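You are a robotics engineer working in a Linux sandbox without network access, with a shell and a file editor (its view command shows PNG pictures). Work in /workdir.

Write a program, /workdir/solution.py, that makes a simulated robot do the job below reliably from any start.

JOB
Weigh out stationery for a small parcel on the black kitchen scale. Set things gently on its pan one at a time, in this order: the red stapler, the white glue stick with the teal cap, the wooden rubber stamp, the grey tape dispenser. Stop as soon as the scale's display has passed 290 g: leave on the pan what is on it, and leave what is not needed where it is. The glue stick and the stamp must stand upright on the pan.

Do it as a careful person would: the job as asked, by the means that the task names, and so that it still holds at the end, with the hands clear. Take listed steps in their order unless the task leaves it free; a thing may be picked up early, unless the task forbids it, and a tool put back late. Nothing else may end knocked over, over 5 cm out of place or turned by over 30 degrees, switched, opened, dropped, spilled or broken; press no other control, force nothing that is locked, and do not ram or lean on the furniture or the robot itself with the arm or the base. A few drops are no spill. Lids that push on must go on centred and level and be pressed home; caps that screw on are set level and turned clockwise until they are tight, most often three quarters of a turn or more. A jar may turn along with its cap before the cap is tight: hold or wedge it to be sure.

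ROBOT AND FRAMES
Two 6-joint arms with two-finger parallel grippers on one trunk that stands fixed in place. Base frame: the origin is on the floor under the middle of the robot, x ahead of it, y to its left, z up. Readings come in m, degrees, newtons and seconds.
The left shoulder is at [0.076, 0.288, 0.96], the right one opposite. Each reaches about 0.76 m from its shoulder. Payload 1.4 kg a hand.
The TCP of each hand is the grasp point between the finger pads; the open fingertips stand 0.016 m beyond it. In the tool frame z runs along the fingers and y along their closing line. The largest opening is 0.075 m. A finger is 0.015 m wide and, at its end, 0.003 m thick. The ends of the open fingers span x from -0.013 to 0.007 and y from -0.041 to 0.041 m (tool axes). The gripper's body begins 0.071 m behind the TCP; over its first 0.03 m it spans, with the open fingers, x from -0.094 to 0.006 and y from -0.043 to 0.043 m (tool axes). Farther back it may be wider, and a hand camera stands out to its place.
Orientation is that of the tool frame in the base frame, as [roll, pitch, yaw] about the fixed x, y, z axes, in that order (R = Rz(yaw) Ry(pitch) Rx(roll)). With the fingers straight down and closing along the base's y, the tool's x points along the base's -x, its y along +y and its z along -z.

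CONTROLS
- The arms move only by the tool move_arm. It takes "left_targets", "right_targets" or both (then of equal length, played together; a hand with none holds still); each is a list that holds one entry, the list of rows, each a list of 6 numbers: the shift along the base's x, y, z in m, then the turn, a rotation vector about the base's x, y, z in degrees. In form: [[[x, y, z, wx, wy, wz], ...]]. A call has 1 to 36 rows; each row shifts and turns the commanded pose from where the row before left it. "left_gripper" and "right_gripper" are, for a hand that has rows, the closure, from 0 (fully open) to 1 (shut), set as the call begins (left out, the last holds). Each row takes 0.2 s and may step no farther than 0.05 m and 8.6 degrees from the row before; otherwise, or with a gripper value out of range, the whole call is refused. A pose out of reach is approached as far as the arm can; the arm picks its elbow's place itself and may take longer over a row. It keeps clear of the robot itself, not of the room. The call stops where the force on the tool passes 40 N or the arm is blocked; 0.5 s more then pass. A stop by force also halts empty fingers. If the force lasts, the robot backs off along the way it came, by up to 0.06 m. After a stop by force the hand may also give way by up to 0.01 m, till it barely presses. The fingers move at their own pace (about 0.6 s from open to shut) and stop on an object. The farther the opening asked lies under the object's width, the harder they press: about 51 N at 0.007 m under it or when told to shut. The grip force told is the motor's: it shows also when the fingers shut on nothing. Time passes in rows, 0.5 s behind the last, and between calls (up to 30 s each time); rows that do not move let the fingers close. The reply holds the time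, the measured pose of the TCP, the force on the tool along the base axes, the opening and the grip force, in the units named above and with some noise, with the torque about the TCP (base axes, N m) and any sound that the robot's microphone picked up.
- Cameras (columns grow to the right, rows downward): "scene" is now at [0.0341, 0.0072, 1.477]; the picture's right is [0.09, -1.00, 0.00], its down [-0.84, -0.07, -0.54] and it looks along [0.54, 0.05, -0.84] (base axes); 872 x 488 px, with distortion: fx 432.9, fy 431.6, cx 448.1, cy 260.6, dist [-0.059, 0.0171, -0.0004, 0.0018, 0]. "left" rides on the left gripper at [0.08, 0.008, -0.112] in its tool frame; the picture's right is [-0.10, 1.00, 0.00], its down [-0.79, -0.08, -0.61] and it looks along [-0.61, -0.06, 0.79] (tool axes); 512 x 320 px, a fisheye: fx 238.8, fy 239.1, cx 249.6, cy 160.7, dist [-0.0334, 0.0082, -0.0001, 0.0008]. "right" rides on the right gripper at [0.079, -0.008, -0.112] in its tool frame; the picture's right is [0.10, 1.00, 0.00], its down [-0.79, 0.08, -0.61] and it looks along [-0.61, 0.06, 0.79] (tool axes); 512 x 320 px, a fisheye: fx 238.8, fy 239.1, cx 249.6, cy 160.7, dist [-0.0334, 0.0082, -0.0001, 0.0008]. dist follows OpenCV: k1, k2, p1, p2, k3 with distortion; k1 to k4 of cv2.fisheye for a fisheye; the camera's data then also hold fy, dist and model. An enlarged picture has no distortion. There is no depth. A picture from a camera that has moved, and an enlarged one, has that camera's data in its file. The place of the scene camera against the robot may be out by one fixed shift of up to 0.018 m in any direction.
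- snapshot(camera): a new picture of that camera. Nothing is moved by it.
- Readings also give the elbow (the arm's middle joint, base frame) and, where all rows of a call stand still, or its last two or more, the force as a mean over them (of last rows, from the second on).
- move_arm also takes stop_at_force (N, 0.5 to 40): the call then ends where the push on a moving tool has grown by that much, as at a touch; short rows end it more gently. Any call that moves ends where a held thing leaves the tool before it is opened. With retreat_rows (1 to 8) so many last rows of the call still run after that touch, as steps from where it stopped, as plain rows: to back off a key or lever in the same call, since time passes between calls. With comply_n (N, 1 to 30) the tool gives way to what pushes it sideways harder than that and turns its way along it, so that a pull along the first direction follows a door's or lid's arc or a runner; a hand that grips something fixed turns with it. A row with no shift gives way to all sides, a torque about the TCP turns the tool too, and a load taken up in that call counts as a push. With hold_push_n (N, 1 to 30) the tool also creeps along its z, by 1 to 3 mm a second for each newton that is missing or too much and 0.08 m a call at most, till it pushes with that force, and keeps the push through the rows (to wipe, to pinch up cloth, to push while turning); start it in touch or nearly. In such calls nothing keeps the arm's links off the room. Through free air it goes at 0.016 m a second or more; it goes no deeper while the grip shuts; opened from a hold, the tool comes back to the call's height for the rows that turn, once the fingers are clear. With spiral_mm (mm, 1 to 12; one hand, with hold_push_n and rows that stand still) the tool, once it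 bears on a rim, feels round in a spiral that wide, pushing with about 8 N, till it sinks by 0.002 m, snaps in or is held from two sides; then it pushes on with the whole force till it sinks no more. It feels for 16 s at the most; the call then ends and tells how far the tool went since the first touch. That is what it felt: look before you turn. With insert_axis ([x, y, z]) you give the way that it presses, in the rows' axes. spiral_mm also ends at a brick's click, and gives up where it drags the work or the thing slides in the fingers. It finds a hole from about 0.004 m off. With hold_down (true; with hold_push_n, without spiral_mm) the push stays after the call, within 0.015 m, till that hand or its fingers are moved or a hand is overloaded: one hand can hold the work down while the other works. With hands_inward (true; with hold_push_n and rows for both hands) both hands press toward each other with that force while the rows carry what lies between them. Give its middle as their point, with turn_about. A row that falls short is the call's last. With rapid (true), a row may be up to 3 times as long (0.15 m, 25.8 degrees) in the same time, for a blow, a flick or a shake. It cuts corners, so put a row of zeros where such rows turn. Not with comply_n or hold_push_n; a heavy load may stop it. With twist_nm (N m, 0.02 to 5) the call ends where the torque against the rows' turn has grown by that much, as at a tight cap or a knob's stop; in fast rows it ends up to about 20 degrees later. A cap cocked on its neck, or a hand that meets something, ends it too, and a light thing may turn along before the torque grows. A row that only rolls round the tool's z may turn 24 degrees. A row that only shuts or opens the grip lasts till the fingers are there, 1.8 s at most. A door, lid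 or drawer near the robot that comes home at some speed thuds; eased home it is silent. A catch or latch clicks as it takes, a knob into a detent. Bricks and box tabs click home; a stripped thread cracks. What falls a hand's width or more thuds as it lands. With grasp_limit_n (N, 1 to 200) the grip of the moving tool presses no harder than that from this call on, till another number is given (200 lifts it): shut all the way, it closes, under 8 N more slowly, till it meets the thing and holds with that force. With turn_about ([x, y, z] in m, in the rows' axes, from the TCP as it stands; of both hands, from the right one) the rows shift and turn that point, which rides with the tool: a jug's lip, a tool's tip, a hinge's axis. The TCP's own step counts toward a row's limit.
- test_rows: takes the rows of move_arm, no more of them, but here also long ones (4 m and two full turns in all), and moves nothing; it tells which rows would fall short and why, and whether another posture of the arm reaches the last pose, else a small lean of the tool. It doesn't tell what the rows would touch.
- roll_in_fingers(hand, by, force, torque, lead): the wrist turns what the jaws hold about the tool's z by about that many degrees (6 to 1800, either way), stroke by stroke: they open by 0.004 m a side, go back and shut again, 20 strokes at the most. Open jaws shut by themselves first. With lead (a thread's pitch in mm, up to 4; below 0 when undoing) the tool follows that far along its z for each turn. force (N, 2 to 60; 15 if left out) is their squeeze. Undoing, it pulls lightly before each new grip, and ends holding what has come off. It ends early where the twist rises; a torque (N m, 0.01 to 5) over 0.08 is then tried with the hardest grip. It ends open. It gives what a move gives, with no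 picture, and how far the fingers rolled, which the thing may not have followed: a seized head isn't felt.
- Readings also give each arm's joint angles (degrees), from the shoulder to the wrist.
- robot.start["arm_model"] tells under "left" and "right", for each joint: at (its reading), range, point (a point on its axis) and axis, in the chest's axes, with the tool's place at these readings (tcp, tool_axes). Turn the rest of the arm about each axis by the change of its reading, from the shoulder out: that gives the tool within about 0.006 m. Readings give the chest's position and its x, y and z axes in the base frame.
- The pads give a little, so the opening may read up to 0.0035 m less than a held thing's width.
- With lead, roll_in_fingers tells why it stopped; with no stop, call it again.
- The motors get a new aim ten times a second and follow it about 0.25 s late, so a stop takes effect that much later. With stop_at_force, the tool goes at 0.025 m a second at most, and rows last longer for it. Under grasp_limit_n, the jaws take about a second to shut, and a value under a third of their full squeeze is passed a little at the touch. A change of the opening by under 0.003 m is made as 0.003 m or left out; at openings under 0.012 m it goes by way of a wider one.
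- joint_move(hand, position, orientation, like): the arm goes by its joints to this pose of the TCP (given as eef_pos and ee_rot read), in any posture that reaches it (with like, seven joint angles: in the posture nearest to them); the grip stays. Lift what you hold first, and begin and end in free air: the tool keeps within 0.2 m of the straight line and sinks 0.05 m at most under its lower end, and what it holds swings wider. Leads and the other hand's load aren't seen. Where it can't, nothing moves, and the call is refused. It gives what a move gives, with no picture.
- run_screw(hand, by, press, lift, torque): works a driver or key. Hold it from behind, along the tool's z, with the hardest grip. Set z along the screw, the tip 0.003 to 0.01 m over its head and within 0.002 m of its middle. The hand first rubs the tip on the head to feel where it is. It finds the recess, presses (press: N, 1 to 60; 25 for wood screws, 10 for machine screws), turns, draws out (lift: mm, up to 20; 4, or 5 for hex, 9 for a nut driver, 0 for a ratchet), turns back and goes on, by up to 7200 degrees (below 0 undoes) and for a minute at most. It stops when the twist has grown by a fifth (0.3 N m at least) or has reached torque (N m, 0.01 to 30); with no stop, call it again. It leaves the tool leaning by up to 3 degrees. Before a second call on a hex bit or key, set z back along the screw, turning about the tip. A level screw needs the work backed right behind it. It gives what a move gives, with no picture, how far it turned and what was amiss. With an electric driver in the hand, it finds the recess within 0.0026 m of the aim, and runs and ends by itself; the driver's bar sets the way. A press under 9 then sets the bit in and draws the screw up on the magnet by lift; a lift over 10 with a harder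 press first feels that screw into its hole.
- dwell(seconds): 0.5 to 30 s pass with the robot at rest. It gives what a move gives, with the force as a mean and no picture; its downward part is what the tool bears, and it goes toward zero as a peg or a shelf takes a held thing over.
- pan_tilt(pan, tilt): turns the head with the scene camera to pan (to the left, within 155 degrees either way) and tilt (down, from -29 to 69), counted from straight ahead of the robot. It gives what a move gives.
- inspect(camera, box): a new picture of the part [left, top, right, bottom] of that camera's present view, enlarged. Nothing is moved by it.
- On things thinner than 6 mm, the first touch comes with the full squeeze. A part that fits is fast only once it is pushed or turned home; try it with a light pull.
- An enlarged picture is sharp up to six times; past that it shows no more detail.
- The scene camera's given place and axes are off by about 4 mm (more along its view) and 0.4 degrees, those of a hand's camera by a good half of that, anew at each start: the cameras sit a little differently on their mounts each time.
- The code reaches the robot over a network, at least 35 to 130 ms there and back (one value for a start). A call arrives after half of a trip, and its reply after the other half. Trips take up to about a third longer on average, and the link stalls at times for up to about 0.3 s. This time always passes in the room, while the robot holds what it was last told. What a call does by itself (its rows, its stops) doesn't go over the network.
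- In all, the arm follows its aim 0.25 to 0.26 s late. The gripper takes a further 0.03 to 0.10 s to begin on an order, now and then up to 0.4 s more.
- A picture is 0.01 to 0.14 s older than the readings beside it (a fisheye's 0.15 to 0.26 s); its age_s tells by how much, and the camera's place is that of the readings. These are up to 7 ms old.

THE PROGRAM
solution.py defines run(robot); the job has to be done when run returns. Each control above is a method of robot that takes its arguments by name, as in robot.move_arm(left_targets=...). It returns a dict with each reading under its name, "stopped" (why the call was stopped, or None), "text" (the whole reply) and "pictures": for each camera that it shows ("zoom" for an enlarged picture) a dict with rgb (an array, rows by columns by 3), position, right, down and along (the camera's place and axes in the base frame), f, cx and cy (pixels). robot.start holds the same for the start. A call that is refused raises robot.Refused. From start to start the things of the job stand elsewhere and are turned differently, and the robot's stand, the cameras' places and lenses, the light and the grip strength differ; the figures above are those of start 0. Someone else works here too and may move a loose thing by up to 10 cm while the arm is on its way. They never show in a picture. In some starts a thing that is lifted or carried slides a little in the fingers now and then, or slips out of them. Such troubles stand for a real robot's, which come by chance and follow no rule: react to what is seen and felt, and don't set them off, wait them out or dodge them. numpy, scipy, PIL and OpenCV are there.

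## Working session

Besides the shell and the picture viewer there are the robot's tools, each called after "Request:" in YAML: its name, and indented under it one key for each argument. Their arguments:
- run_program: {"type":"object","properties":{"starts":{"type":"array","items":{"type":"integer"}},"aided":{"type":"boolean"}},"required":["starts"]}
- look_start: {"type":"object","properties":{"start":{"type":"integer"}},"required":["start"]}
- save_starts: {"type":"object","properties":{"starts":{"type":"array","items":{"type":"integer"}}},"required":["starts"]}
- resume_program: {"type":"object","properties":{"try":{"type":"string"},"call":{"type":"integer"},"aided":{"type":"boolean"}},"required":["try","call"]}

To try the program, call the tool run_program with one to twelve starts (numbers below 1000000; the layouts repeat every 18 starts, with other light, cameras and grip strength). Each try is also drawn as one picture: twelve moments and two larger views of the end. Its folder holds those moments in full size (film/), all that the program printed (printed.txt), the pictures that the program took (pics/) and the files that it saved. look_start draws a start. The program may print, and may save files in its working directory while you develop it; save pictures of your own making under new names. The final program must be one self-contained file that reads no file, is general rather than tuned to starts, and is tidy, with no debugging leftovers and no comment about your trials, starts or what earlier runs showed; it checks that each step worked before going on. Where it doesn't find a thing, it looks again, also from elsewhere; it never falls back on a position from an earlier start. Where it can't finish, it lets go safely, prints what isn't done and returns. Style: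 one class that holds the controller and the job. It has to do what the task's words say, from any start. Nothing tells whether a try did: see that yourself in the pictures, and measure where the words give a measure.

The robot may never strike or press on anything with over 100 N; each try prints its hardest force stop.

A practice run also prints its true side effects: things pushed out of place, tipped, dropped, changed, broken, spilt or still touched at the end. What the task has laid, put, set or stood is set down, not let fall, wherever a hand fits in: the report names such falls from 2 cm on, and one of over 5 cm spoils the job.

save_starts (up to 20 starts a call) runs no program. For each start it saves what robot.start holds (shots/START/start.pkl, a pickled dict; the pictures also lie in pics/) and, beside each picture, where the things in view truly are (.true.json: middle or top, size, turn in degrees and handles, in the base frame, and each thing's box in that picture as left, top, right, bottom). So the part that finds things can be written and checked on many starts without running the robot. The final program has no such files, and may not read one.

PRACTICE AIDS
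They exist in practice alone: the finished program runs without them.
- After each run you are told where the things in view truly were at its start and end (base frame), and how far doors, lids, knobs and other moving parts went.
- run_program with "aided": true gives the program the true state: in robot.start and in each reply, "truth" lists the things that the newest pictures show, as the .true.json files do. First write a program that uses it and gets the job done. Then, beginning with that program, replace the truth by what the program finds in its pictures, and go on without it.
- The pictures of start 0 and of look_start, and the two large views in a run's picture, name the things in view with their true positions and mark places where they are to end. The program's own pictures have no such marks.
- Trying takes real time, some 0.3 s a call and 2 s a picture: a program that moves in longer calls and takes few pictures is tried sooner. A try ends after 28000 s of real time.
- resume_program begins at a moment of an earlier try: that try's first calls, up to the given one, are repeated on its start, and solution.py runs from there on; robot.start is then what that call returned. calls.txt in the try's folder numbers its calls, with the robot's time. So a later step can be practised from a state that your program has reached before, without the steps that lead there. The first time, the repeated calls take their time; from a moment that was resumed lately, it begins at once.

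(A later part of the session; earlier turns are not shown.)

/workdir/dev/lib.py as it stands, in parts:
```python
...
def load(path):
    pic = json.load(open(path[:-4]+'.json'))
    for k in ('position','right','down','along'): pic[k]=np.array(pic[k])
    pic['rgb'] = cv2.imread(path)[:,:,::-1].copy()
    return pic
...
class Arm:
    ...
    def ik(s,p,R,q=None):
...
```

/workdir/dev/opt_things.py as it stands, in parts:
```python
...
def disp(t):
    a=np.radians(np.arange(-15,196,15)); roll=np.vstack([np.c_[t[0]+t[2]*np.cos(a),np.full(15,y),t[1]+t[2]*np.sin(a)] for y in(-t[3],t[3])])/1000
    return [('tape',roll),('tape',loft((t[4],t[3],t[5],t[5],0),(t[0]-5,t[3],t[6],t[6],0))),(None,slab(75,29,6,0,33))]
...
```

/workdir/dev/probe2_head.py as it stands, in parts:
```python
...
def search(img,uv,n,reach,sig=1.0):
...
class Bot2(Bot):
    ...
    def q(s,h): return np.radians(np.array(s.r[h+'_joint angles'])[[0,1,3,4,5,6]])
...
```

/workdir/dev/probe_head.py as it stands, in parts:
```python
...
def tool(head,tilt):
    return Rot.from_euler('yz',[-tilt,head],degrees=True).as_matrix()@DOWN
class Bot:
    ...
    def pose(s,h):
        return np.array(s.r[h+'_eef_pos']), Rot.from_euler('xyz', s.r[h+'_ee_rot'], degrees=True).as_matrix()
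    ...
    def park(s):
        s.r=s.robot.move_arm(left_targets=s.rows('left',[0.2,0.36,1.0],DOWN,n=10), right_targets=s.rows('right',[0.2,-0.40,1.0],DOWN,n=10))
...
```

View /workdir/dev/a.jpg

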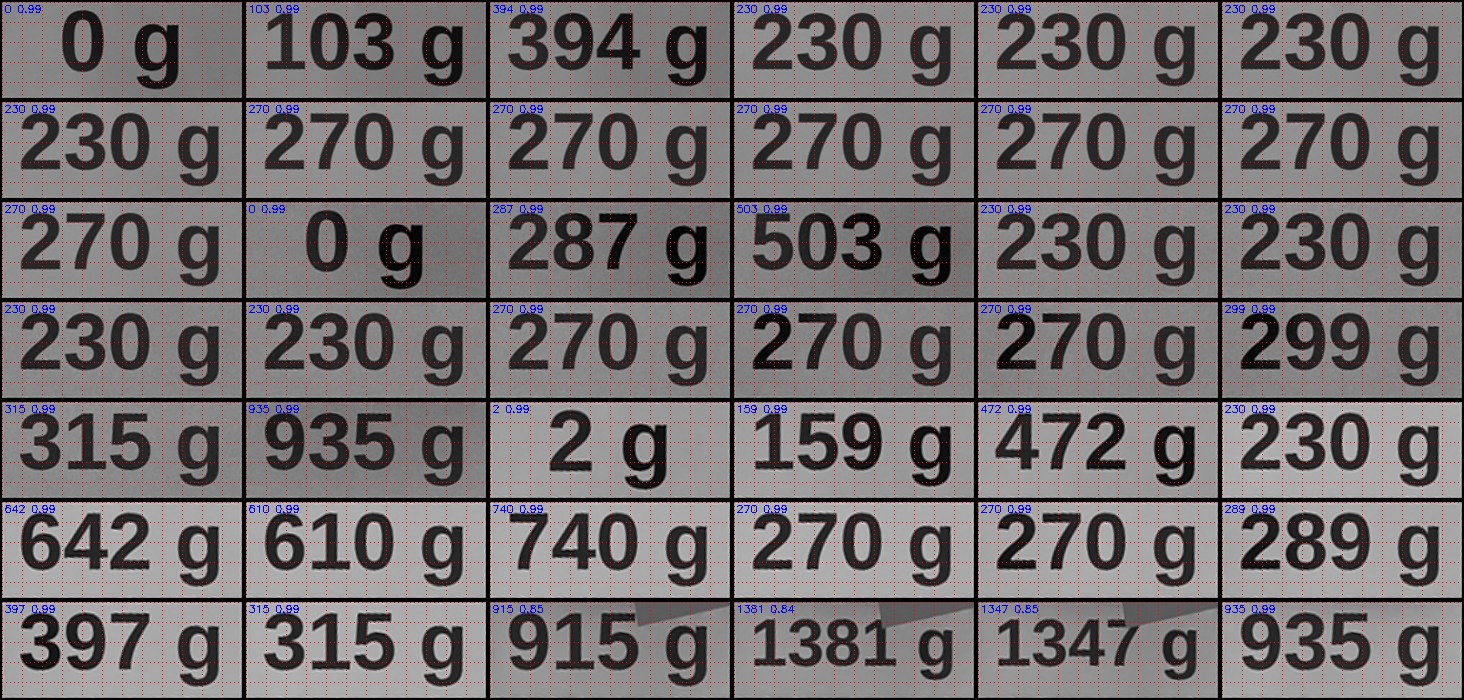

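```bash
cd /workdir && cat > dev/ocr.py <<'E'
import pickle,cv2,numpy as np
D=pickle.load(open('dev/disp.pkl','rb'))
def cells(face):
    ink=1-face/cv2.blur(cv2.dilate(face,np.ones((21,21))),(21,21))
    ink=ink[4:-4,6:-6]; solid=ink>0.5*np.percentile(ink,98)
    columns=np.flatnonzero(solid.sum(0)>1); left,right=columns[0],columns[np.argmax(np.diff(columns))]+1
    rows=np.flatnonzero(solid[:,left:right].sum(1)>1); top,bottom=rows[0],rows[-1]+1
    n=max(1,round((right-left)/(0.78*(bottom-top))+0.12)); pad=round(0.05*(bottom-top))
    return np.hsplit(cv2.resize(ink[top:bottom,max(0,left-pad):right+pad],(8*n,11),interpolation=cv2.INTER_AREA),n)
T={}
for n,im,m in D:
    c=cells(im)
    if len(c)!=len(str(n)): print('count',n,len(c)); continue
    if m>0.9:
        for ch,x in zip(str(n),c): T.setdefault(int(ch),[]).append(x/np.percentile(x,97))
A=np.array([np.mean(T[k],0) for k in range(10)]); Q=np.clip(np.round(A*2),0,2).astype(int)
for r in range(11): print(' '.join(''.join('.+#'[v] for v in Q[k,r]) for k in range(10)))
for blur in (0,3,5):
  o=[]
  for n,im,m in D:
    if blur: im=cv2.GaussianBlur(im+np.random.randn(*im.shape).astype('f')*25,(0,0),blur)
    s=np.array([[np.corrcoef(x.ravel(),q.ravel())[0,1] for q in Q] for x in cells(im)]); ss=np.sort(s,1)
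    o.append((int(''.join(map(str,s.argmax(1))))==n,n,round(ss[:,-1].min(),2),round((ss[:,-1]-ss[:,-2]).min(),2)))
  print(blur,[x[1:] for x in o if not x[0]],sorted(float(x[2]) for x in o)[:8],sorted(float(x[3]) for x in o)[:8])
E
python3 dev/ocr.py
```

```text
..+##+.. ..+##+.. ..####+. .+####+. ....##+. .######. ..+###+. +######+ .+####+. .+###+..
.+#####. .+###+.. .######. .######. ...+##+. .##++++. .+#####. +######+ .##++##. .#####+.
.##..##. .#++#+.. +##..##+ +##..##+ ...###+. .##..... .##..++. .....##. +##..+#+ +##..##.
+#+..+#+ .+.+#+.. .....##+ .....##+ ..+#+#+. +##+++.. +#+..... ....+#+. .##..+#+ +#+..+#+
+#+..+#+ ...+#+.. ....+##. ...++#+. .+#++#+. +#####+. +#+###+. ....##.. .+#++#+. +#+..##+
+#+..+#+ ...+#+.. ...+##+. ...###+. .##.+#+. +##++##+ +##++##+ ...+#+.. .+####+. .##++##+
+#+..+#+ ...+#+.. ..+##+.. ...++##+ +#+.+#+. .....+#+ +##..+#+ ...##... +##..+#+ .+###+#+
+#+..+#+ ...+#+.. .+##+... .+...+#+ ######## .....+#+ +##..+#+ ..+##... +#+..+#+ .....+#+
.##..##. ...+#+.. .##+.... +#+..+#+ ++++###+ +#+..##+ .##..+#+ ..+#+... +#+..+#+ .++..##.
.+####+. .+#####+ +######+ .######+ ....+#+. +######. .+#####. ..##+... .##++##+ .#####+.
..+##+.. +######+ +######+ .+####+. ....+#+. .+###+.. ..+###+. ..+#+... .+####+. .+###+..
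0 [] [0.66, 0.8, 0.89, 0.89, 0.89, 0.9, 0.91, 0.92] [0.04, 0.15, 0.17, 0.18, 0.2, 0.2, 0.2, 0.2]
3 [] [0.78, 0.79, 0.84, 0.85, 0.9, 0.91, 0.92, 0.92] [0.12, 0.16, 0.17, 0.18, 0.18, 0.18, 0.18, 0.18]
5 [] [0.59, 0.64, 0.65, 0.66, 0.81, 0.83, 0.84, 0.84] [0.04, 0.06, 0.11, 0.11, 0.12, 0.12, 0.13, 0.14]
```

```bash
cd /workdir && cat dev/probe_head.py > solution.py && cat >> solution.py <<'E'

def run(robot):
    b=Bot(robot); b.park()
    b.go('left',[0.36,0.2,0.93],tool(0,15))
    out=[]
    for y in (0.29,0.05):
      for head in (0,-50):
        for tilt in (0,15,30,45):
          for z in (0.80,0.86,0.92):
            R=tool(head,tilt); p0,R0=b.pose('left')
            rows=[list(np.r_[np.array([0.40,y,z])-p0,Rot.from_matrix(R@R0.T).as_rotvec(degrees=True)])]+[[-0.01,0,0,0,0,0]]*22
            t=robot.test_rows(left_targets=[[[float(v) for v in r] for r in rows]])['text']
            out.append((y,head,tilt,z,t))
    pickle.dump(out,open('rows.pkl','wb'))
    # lag of the joints behind the command
    log=[]; rng=np.random.default_rng(0)
    for h,c in (('left',[0.42,0.1,0.93]),('right',[0.45,-0.2,0.93])):
        b.park(); p,R=b.pose(h); 
        def go(p1,R1,n,settle=0):
            nonlocal p,R
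            d=np.r_[p1-p,Rot.from_matrix(R1@R.T).as_rotvec(degrees=True)]/n
            r=robot.move_arm(**{h+'_targets':[[[float(v) for v in d]]*n+[[0]*6]*settle]}); p,R=p1,R1; b.r=r
            log.append(dict(h=h,p=p,R=R,n=n,r={k:v for k,v in r.items() if k.startswith(h) or k=='stopped'}))
        go(np.array(c),tool(0,30),12,2)
        for k in range(8):
            go(np.array(c)+rng.uniform(-.05,.05,3)*[1,1,.3],tool(rng.uniform(-20,20),rng.uniform(15,40)),8,2)
            go(p,R,3)
        for d in [[0,0,-.002]]*8+[[0,0,.002]]*12+[[.002,0,0]]*8+[[-.002,0,0]]*10+[[0,.002,0]]*8+[[0,-.002,0]]*10:
            go(p+d,R,1,1)
    pickle.dump((log,robot.start['arm_model']),open('lag.pkl','wb'))
E
```

```text
(no output)
```

Request:
run_program:
  starts: [3]
  aided: true

```text
start 3: the program ran to its end; ended at 185 s after 198 calls; force stops 0; side effects: none; picture: runs/008_start3/film.png
truly, at the start (base frame, m): stapler middle [0.55, -0.232, 0.756], turned -136.0 degrees; kitchen scale pan top [0.528, -0.064, 0.758], turned -90.0 degrees; glue stick middle [0.421, 0.152, 0.788], turned 113.0 degrees; rubber stamp middle [0.371, 0.286, 0.779], turned -117.0 degrees; tape dispenser middle [0.474, -0.378, 0.776], turned -170.0 degrees; brown paper bag middle [0.38, -0.675, 0.885]; kitchen scale middle [0.51, -0.064, 0.749], turned -90.0 degrees; kitchen scale tare button middle [0.424, -0.119, 0.759], slid to -0.0 (shut 0.0, open 0.002); stapler arm middle [0.549, -0.233, 0.781], turned to -0.0 degrees (shut 0.0, open 9.0)
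truly, at the end (base frame, m): stapler middle [0.55, -0.232, 0.756], turned -136.0 degrees; kitchen scale pan top [0.528, -0.064, 0.758], turned -90.0 degrees; glue stick middle [0.421, 0.152, 0.788], turned 113.0 degrees; rubber stamp middle [0.371, 0.286, 0.779], turned -117.0 degrees; tape dispenser middle [0.474, -0.378, 0.776], turned -170.0 degrees; kitchen scale tare button middle [0.424, -0.119, 0.759], slid to -0.0 (shut 0.0, open 0.002); stapler arm middle [0.549, -0.233, 0.781], turned to -0.0 degrees (shut 0.0, open 9.0); kitchen scale middle [0.51, -0.064, 0.749], turned -90.0 degrees; green highlighter cap middle [0.761, -0.295, 0.847], turned -163.0 degrees; black pen middle [0.769, -0.304, 0.803], turned 170.0 degrees; teal marker cap middle [0.797, -0.278, 0.857], turned -164.0 degrees; black pen middle [0.777, -0.316, 0.8], turned 151.0 degrees; blue pen middle [0.787, -0.323, 0.801], turned 152.0 degrees; speckled pen cup middle [0.786, -0.309, 0.79], turned -90.0 degrees
truly, parts that move: kitchen scale tare button slides from 0 (shut) to 2 (open) mm: -0 at the start, -0 to -0 on the way, -0 at the end; stapler arm turns from 0 (shut) to 9 (open) degrees: -0 at the start, -0 to -0 on the way, -0 at the end
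```

```bash
cd /workdir && cat > dev/lag.py <<'E'
from lib import *
import re
R=pickle.load(open('runs/008_start3/rows.pkl','rb'))
print(R[7][4][:700]); print()
for y,head,tilt,z,t in R:
    m=re.search(r'rows? (\d+)[^(]*\(([^)]*)\)',t); 
    if m:
        k=int(m.group(1)); x=0.40-0.01*(k-1); T=tool(head,tilt); p=np.array([x,y,z]); print(y,head,tilt,z,'x %.2f'%x,m.group(2)[:50],'cam',(p+T@[.08,.008,-.112]).round(3),'W',(p+T@[-.044,0,-.166]).round(3))
    else: print(y,head,tilt,z,t[:50])
log,model=pickle.load(open('runs/008_start3/lag.pkl','rb'))
np.set_printoptions(precision=2,suppress=True,linewidth=200)
arm=Arm(model['left'],np.array([0,0,.96])); 
for e in log:
    if e['h']!='left': continue
    q=np.radians(np.array(e['r']['left_joint angles'])[[0,1,3,4,5,6]]); qc=arm.ik(e['p'],e['R'],q)
    print(e['n'],np.degrees(q).round(1),np.degrees(q-qc),((np.array(e['r']['left_eef_pos'])-e['p'])*1000).round(1),(e['p']*1000).round())
E
python3 dev/lag.py
```

```text
left hand would fall short: row 16, 17, 18, 19, 20, 21, 22, 23 (row 16: the arm would meet the robot's body; short by 0.013 m and 0.0 degrees; no clear posture reaches the last pose from here)

0.29 0 0 0.8 x 0.20 row 21: the arm would meet the robot's body; short cam [0.12  0.298 0.912] W [0.244 0.29  0.966]
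0.29 0 0 0.86 x 0.22 row 19: the arm would meet the robot's body; short cam [0.14  0.298 0.972] W [0.264 0.29  1.026]
0.29 0 0 0.92 x 0.19 row 22: the arm would meet the robot's body; short cam [0.11  0.298 1.032] W [0.234 0.29  1.086]
0.29 0 15 0.8 x 0.22 row 19: the arm would meet the robot's body; short cam [0.114 0.298 0.887] W [0.22  0.29  0.972]
0.29 0 15 0.86 x 0.25 row 16: the arm would meet the robot's body; short cam [0.144 0.298 0.947] W [0.25  0.29  1.032]
0.29 0 15 0.92 x 0.23 row 18: the arm would meet the robot's body; short cam [0.124 0.298 1.007] W [0.23  0.29  1.092]
0.29 0 30 0.8 x 0.30 row 11: the arm would meet the robot's body; short cam [0.175 0.298 0.857] W [0.255 0.29  0.966]
0.29 0 30 0.86 x 0.25 row 16: the arm would meet the robot's body; short cam [0.125 0.298 0.917] W [0.205 0.29  1.026]
0.29 0 30 0.92 x 0.27 row 14: the arm would meet the robot's body; short cam [0.145 0.298 0.977] W [0.225 0.29  1.086]
0.29 0 45 0.8 x 0.31 row 10: the arm would meet the robot's body; short cam [0.174 0.298 0.823] W [0.224 0.29  0.948]
0.29 0 45 0.86 x 0.25 row 16: the arm would meet the robot's body; short cam [0.114 0.298 0.883] W [0.164 0.29  1.008]
0.29 0 45 0.92 x 0.28 row 13: the arm would meet the robot's body; short cam [0.144 0.298 0.943] W [0.194 0.29  1.068]
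0.29 -50 0 0.8 x 0.21 row 20: the arm would meet the robot's body; short cam [0.165 0.356 0.912] W [0.238 0.256 0.966]
0.29 -50 0 0.86 x 0.19 row 22: the arm would meet the robot's body; short cam [0.145 0.356 0.972] W [0.218 0.256 1.026]
0.29 -50 0 0.92 every row is in reach
0.29 -50 15 0.8 x 0.22 row 19: the arm would meet the robot's body; short cam [0.158 0.377 0.887] W [0.22  0.29  0.972]
0.29 -50 15 0.86 x 0.19 row 22: the arm would meet the robot's body; short cam [0.128 0.377 0.947] W [0.19  0.29  1.032]
0.29 -50 15 0.92 every row is in reach
0.29 -50 30 0.8 x 0.25 row 16: the arm would meet the robot's body; short cam [0.176 0.391 0.857] W [0.221 0.324 0.966]
0.29 -50 30 0.86 x 0.19 row 22: the arm would meet the robot's body; short cam [0.116 0.391 0.917] W [0.161 0.324 1.026]
0.29 -50 30 0.92 x 0.18 row 23: the arm would meet the robot's body; short cam [0.106 0.391 0.977] W [0.151 0.324 1.086]
0.29 -50 45 0.8 x 0.26 row 15: the arm would meet the robot's body; short cam [0.179 0.399 0.823] W [0.205 0.356 0.948]
0.29 -50 45 0.86 x 0.19 row 22: the arm would meet the robot's body; short cam [0.109 0.399 0.883] W [0.135 0.356 1.008]
0.29 -50 45 0.92 x 0.19 row 22: the arm would meet the robot's body; short cam [0.109 0.399 0.943] W [0.135 0.356 1.068]
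0.05 0 0 0.8 every row is in reach
0.05 0 0 0.86 every row is in reach
0.05 0 0 0.92 every row is in reach
0.05 0 15 0.8 x 0.18 row 23: the arm would meet the robot's body; short cam [0.074 0.058 0.887] W [0.18  0.05  0.972]
0.05 0 15 0.86 every row is in reach
0.05 0 15 0.92 every row is in reach
0.05 0 30 0.8 x 0.30 row 11: the arm would meet the robot's body; short cam [0.175 0.058 0.857] W [0.255 0.05  0.966]
0.05 0 30 0.86 every row is in reach
0.05 0 30 0.92 every row is in reach
0.05 0 45 0.8 x 0.31 row 10: the arm would meet the robot's body; short cam [0.174 0.058 0.823] W [0.224 0.05  0.948]
0.05 0 45 0.86 every row is in reach
0.05 0 45 0.92 every row is in reach
0.05 -50 0 0.8 x 0.21 row 20: the arm would meet the robot's body; short cam [0.165 0.116 0.912] W [0.238 0.016 0.966]
0.05 -50 0 0.86 x 0.19 row 22: the arm would meet the robot's body; short cam [0.145 0.116 0.972] W [0.218 0.016 1.026]
0.05 -50 0 0.92 every row is in reach
0.05 -50 15 0.8 x 0.22 row 19: the arm would meet the robot's body; short cam [0.158 0.137 0.887] W [0.22  0.05  0.972]
0.05 -50 15 0.86 x 0.19 row 22: the arm would meet the robot's body; short cam [0.128 0.137 0.947] W [0.19  0.05  1.032]
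0.05 -50 15 0.92 every row is in reach
0.05 -50 30 0.8 x 0.25 row 16: the arm would meet the robot's body; short cam [0.176 0.151 0.857] W [0.221 0.084 0.966]
0.05 -50 30 0.86 x 0.19 row 22: the arm would meet the robot's body; short cam [0.116 0.151 0.917] W [0.161 0.084 1.026]
0.05 -50 30 0.92 every row is in reach
0.05 -50 45 0.8 x 0.26 row 15: the arm would meet the robot's body; short cam [0.179 0.159 0.823] W [0.205 0.116 0.948]
0.05 -50 45 0.86 x 0.19 row 22: the arm would meet the robot's body; short cam [0.109 0.159 0.883] W [0.135 0.116 1.008]
0.05 -50 45 0.92 every row is in reach
12 [ 32.6  15.2  99.7  38.8 105.7  28.9] [ 0.18 -0.98  0.46  0.21  0.15  0.08] [-2.9  1.   3.4] [420. 100. 930.]
8 [ 32.8  15.3 105.   24.4  98.1  11.2] [ 0.14 -0.85  0.03  0.12  0.44  0.26] [-0.2 -0.3  5.8] [434.  77. 916.]
3 [ 32.8  15.3 105.   24.4  98.1  11.2] [ 0.14 -0.85  0.03  0.12  0.44  0.26] [-0.3 -0.3  5.7] [434.  77. 916.]
8 [ 30.5  15.6 101.1  28.5 109.3  25.6] [ 0.57 -1.23  1.16 -0.74  0.27 -0.22] [-3.8 -1.7  2.9] [461. 111. 937.]
3 [ 30.5  15.6 101.1  28.5 109.3  25.6] [ 0.57 -1.23  1.16 -0.74  0.27 -0.22] [-3.7 -1.8  3. ] [461. 111. 937.]
8 [34.4 21.5 90.4 34.8 99.1 13.5] [ 0.06 -1.38  1.15 -0.8   0.57  0.28] [-0.9  1.9  5.2] [452.  50. 941.]
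3 [34.4 21.5 90.4 34.8 99.1 13.5] [ 0.06 -1.38  1.15 -0.8   0.57  0.28] [-0.8  1.8  5.3] [452.  50. 941.]
8 [ 28.8   8.2 107.9  39.3  98.9  18.4] [ 0.5  -0.29  0.44 -0.57  0.29 -0.04] [-0.6 -2.2  0.6] [388. 136. 931.]
3 [ 28.8   8.2 107.9  39.3  98.9  18.4] [ 0.5  -0.29  0.44 -0.57  0.29 -0.04] [-0.7 -2.2  0.6] [388. 136. 931.]
8 [ 42.5  13.4 100.6  44.  112.3  43.8] [ 0.26 -0.95  0.69 -0.35  0.17 -0.11] [-2.  -0.1  3.3] [373.  62. 935.]
3 [ 42.5  13.4 100.6  44.  112.3  43.8] [ 0.26 -0.95  0.69 -0.35  0.17 -0.11] [-2.  -0.1  3.4] [373.  62. 935.]
8 [ 27.9   8.1 105.9  39.8 107.8  30.9] [ 0.34 -0.04 -0.13  0.42  0.48  0.01] [-1.2 -0.1  0.6] [408. 150. 944.]
3 [ 27.9   8.1 105.9  39.8 107.8  30.9] [ 0.34 -0.04 -0.13  0.42  0.48  0.01] [-1.3 -0.1  0.6] [408. 150. 944.]
8 [ 32.9  22.9  91.1  43.4 108.5  37.9] [ 0.3  -1.14  0.89 -0.5   0.3  -0.03] [-1.9  0.1  4.2] [439.  89. 919.]
3 [ 32.9  22.9  91.1  43.4 108.5  37.9] [ 0.3  -1.14  0.89 -0.5   0.3  -0.03] [-1.9  0.   4.2] [439.  89. 919.]
8 [ 33.9  19.5  90.6  54.3 108.8  48.3] [ 0.25  0.14  0.23 -0.36  0.41 -0.17] [-0.2  0.  -2.2] [401.  99. 942.]
3 [ 33.9  19.6  90.6  54.3 108.8  48.3] [ 0.25  0.24  0.23 -0.36  0.41 -0.17] [-0.2  0.  -2.2] [401.  99. 942.]
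1 [ 33.8  19.6  90.9  54.2 108.8  48.3] [ 0.15  0.19  0.14 -0.02  0.41 -0.17] [-0.7  0.4 -1.5] [401.  99. 940.]
1 [ 33.9  19.6  90.9  54.1 108.8  48.3] [ 0.25  0.13 -0.24  0.31  0.41 -0.17] [-0.5  0.1  0.4] [401.  99. 938.]
1 [ 33.9  19.6  91.3  53.7 108.8  48.4] [ 0.25  0.08 -0.22  0.35  0.41 -0.07] [-0.8  0.1  0.7] [401.  99. 936.]
1 [ 33.9  19.6  91.8  53.3 108.8  48.4] [ 0.25  0.02 -0.1   0.39  0.41 -0.07] [-0.8  0.5  0.7] [401.  99. 934.]
1 [ 33.9  19.6  91.8  53.1 108.8  48.4] [ 0.25 -0.04 -0.48  0.62  0.41 -0.07] [-0.6  0.1  2.7] [401.  99. 932.]
1 [ 33.9  19.6  92.2  52.7 108.8  48.4] [ 0.25 -0.1  -0.45  0.66  0.41 -0.07] [-0.3 -0.3  3.1] [401.  99. 930.]
1 [ 33.9  19.6  92.6  52.  108.8  48.4] [ 0.25 -0.17 -0.42  0.4   0.41 -0.07] [-0.  -0.7  3.1] [401.  99. 928.]
1 [ 33.9  19.6  93.2  51.7 108.8  48.4] [ 0.25 -0.24 -0.18  0.53  0.41 -0.07] [-1.2  0.2  2.7] [401.  99. 926.]
1 [ 33.9  19.6  93.2  51.7 108.8  48.4] [ 0.25 -0.17  0.18  0.1   0.41 -0.07] [-1.3 -0.1  0.8] [401.  99. 928.]
1 [ 33.9  19.6  93.1  51.8 108.8  48.4] [ 0.25 -0.1   0.44 -0.23  0.41 -0.07] [-1.5  0.4 -1.1] [401.  99. 930.]
1 [ 33.9  19.5  92.8  52.3 108.8  48.4] [ 0.25 -0.13  0.51 -0.16  0.41 -0.07] [-1.8  0.5 -1.9] [401.  99. 932.]
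1 [ 34.   19.5  92.7  52.6 108.8  48.4] [ 0.36 -0.06  0.78 -0.3   0.41 -0.06] [-2.5  0.9 -3.5] [401.  99. 934.]
1 [ 33.9  19.5  92.1  53.1 108.8  48.4] [ 0.25 -0.01  0.56 -0.24  0.41 -0.07] [-1.9  0.6 -2.9] [401.  99. 936.]
1 [ 33.9  19.5  91.9  53.4 108.8  48.4] [ 0.25  0.05  0.74 -0.37  0.41 -0.07] [-2.1  0.6 -3.9] [401.  99. 938.]
1 [ 33.9  19.5  91.3  53.9 108.8  48.4] [ 0.25  0.1   0.53 -0.31  0.41 -0.07] [-1.2  0.1 -2.9] [401.  99. 940.]
1 [ 33.9  19.5  91.1  54.3 108.8  48.4] [ 0.25  0.15  0.72 -0.35  0.41 -0.06] [-1.5  0.6 -3.9] [401.  99. 942.]
1 [ 33.9  19.5  90.7  54.7 108.8  48.4] [ 0.25  0.19  0.72 -0.39  0.41 -0.07] [-2.1  0.7 -4.7] [401.  99. 944.]
1 [ 33.9  19.5  90.1  55.2 108.8  48.4] [ 0.25  0.23  0.52 -0.34  0.41 -0.07] [-1.1  0.1 -3.6] [401.  99. 946.]
1 [ 33.9  19.5  89.7  55.7 108.8  48.4] [ 0.25  0.27  0.53 -0.28  0.41 -0.07] [-1.5  0.  -3.7] [401.  99. 948.]
1 [ 34.   19.4  89.5  56.2 108.8  48.4] [ 0.35  0.21  0.73 -0.22  0.41 -0.06] [-2.7  0.6 -4.3] [401.  99. 950.]
1 [ 33.8  19.4  89.   56.3 108.8  48.4] [ 0.32 -0.15  0.71 -0.19  0.45  0.1 ] [-2.6  0.  -1.9] [403.  99. 950.]
1 [ 33.8  19.4  88.6  56.3 108.8  48.4] [ 0.49 -0.51  0.79 -0.25  0.5   0.27] [-2.9 -0.3 -0.3] [405.  99. 950.]
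1 [ 33.7  19.4  88.1  56.4 108.8  48.3] [ 0.55 -0.87  0.77 -0.22  0.54  0.34] [-2.8 -0.8  2.4] [407.  99. 950.]
1 [ 33.6  19.4  88.   56.4 108.8  48.2] [ 0.62 -1.23  1.15 -0.29  0.59  0.41] [-4.1 -0.8  2.9] [409.  99. 950.]
1 [ 33.3  19.9  87.1  56.5 108.8  48. ] [ 0.48 -1.1   0.76 -0.28  0.64  0.36] [-2.7 -0.5  3.5] [411.  99. 950.]
1 [ 33.2  20.2  86.5  56.8 108.8  47.9] [ 0.54 -1.17  0.66 -0.06  0.68  0.43] [-2.9 -0.9  4.8] [413.  99. 950.]
1 [ 33.1  20.7  86.   56.8 108.8  47.8] [ 0.6  -1.04  0.67 -0.15  0.72  0.49] [-2.8 -0.7  4. ] [415.  99. 950.]
1 [ 32.8  21.2  85.2  56.9 108.8  47.5] [ 0.45 -0.91  0.4  -0.15  0.77  0.34] [-1.3 -0.7  4.6] [417.  99. 950.]
1 [ 32.9  21.2  85.2  57.  108.8  47.6] [ 0.39 -0.55 -0.1   0.03  0.72  0.28] [ 0.4 -1.1  4.7] [415.  99. 950.]
1 [ 33.   21.2  85.6  57.  108.8  47.6] [ 0.33 -0.19 -0.2   0.11  0.67  0.12] [ 0.7 -0.7  2.7] [413.  99. 950.]
1 [ 33.1  21.2  86.3  56.9 108.8  47.6] [ 0.27  0.18 -0.    0.1   0.63 -0.04] [-0.6  0.3 -0.9] [411.  99. 950.]
1 [ 33.2  21.   86.5  57.  108.8  47.8] [ 0.21  0.34 -0.3   0.27  0.58  0.  ] [ 0.3  0.1 -1. ] [409.  99. 950.]
1 [ 33.4  20.6  87.1  57.  108.8  48. ] [ 0.25  0.31 -0.19  0.35  0.54  0.04] [-0.9  0.1 -1. ] [407.  99. 950.]
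1 [ 33.4  20.2  87.7  56.9 108.8  48. ] [ 0.09  0.27 -0.08  0.32  0.5  -0.13] [-0.3  1.1 -1.2] [405.  99. 950.]
1 [ 33.6  19.9  88.2  56.8 108.8  48.2] [ 0.12  0.33 -0.07  0.3   0.45 -0.1 ] [-0.6  0.9 -1.6] [403.  99. 950.]
1 [ 33.8  19.5  88.6  56.8 108.8  48.3] [ 0.15  0.29 -0.15  0.36  0.41 -0.17] [-0.6  0.7 -0.8] [401.  99. 950.]
1 [ 34.   19.2  89.   56.8 108.8  48.5] [ 0.18  0.35 -0.22  0.43  0.36 -0.14] [-0.8  0.4 -1. ] [399.  99. 950.]
1 [ 34.2  18.8  89.5  56.7 108.8  48.7] [ 0.21  0.31 -0.19  0.39  0.32 -0.11] [-0.8  0.4 -1.1] [397.  99. 950.]
1 [ 34.1  18.5  90.   56.5 108.8  48.7] [ 0.37  0.28 -0.06  0.37  0.38  0.15] [-1.8 -0.6 -1.5] [397. 101. 950.]
1 [ 33.9  18.3  90.3  56.3 108.8  48.6] [ 0.42  0.35 -0.13  0.34  0.45  0.3 ] [-1.5 -1.2 -1.5] [397. 103. 950.]
1 [ 33.7  18.2  90.4  56.2 108.8  48.4] [ 0.48  0.51 -0.38  0.42  0.52  0.36] [-1.2 -2.1 -1.1] [397. 105. 950.]
1 [ 33.5  17.7  91.   56.  108.8  48.2] [ 0.54  0.28 -0.14  0.39  0.59  0.43] [-1.7 -1.4 -1.1] [397. 107. 950.]
1 [ 33.2  17.3  91.6  55.8 108.8  47.9] [0.5  0.14 0.11 0.37 0.66 0.39] [-2.2 -0.9 -1.1] [397. 109. 950.]
1 [ 33.   17.1  91.8  55.6 108.8  47.8] [ 0.56  0.2  -0.04  0.34  0.73  0.56] [-1.9 -1.4 -0.7] [397. 111. 950.]
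1 [ 32.8  16.8  92.1  55.5 108.8  47.6] [ 0.62  0.16 -0.08  0.4   0.8   0.62] [-2.  -1.4 -0.6] [397. 113. 950.]
1 [ 32.6  16.7  92.2  55.5 108.7  47.3] [ 0.69  0.32 -0.32  0.57  0.77  0.59] [-1.5 -2.1 -0.6] [397. 115. 950.]
1 [ 32.6  16.8  92.2  55.4 108.7  47.4] [0.42 0.16 0.02 0.3  0.7  0.42] [-1.4 -0.4 -0.5] [397. 113. 950.]
1 [ 32.7  16.8  92.2  55.4 108.7  47.4] [ 0.26 -0.1   0.36  0.14  0.63  0.16] [-1.5  0.9 -0.5] [397. 111. 950.]
1 [ 32.9  16.8  92.2  55.4 108.8  47.5] [ 0.2  -0.35  0.7  -0.03  0.66 -0.01] [-1.9  2.1 -0.6] [397. 109. 950.]
1 [ 33.1  16.8  91.8  55.4 108.8  47.7] [ 0.14 -0.61  0.65 -0.2   0.59 -0.07] [-1.2  1.8  1.1] [397. 107. 950.]
1 [ 33.4  16.8  91.6  55.5 108.8  47.9] [ 0.18 -0.88  0.79 -0.26  0.52 -0.13] [-1.5  1.5  2.2] [397. 105. 950.]
1 [ 33.7  16.9  91.   55.8 108.8  48.2] [ 0.23 -1.04  0.55 -0.14  0.45 -0.1 ] [-1.7  1.   3.8] [397. 103. 950.]
1 [ 33.9  17.2  90.7  56.  108.8  48.4] [ 0.17 -1.01  0.61 -0.11  0.39 -0.15] [-1.9  1.   3.9] [397. 101. 950.]
1 [ 34.2  17.5  90.2  56.3 108.8  48.8] [ 0.22 -0.98  0.48  0.01  0.32 -0.01] [-2.2  0.3  4.4] [397.  99. 950.]
1 [ 34.4  17.8  89.7  56.5 108.8  48.9] [ 0.16 -0.95  0.35  0.03  0.25 -0.17] [-1.3  0.8  4.1] [397.  97. 950.]
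1 [ 34.7  18.   89.5  56.6 108.8  49.2] [ 0.21 -1.03  0.52 -0.05  0.18 -0.12] [-2.   0.6  4.1] [397.  95. 950.]
```

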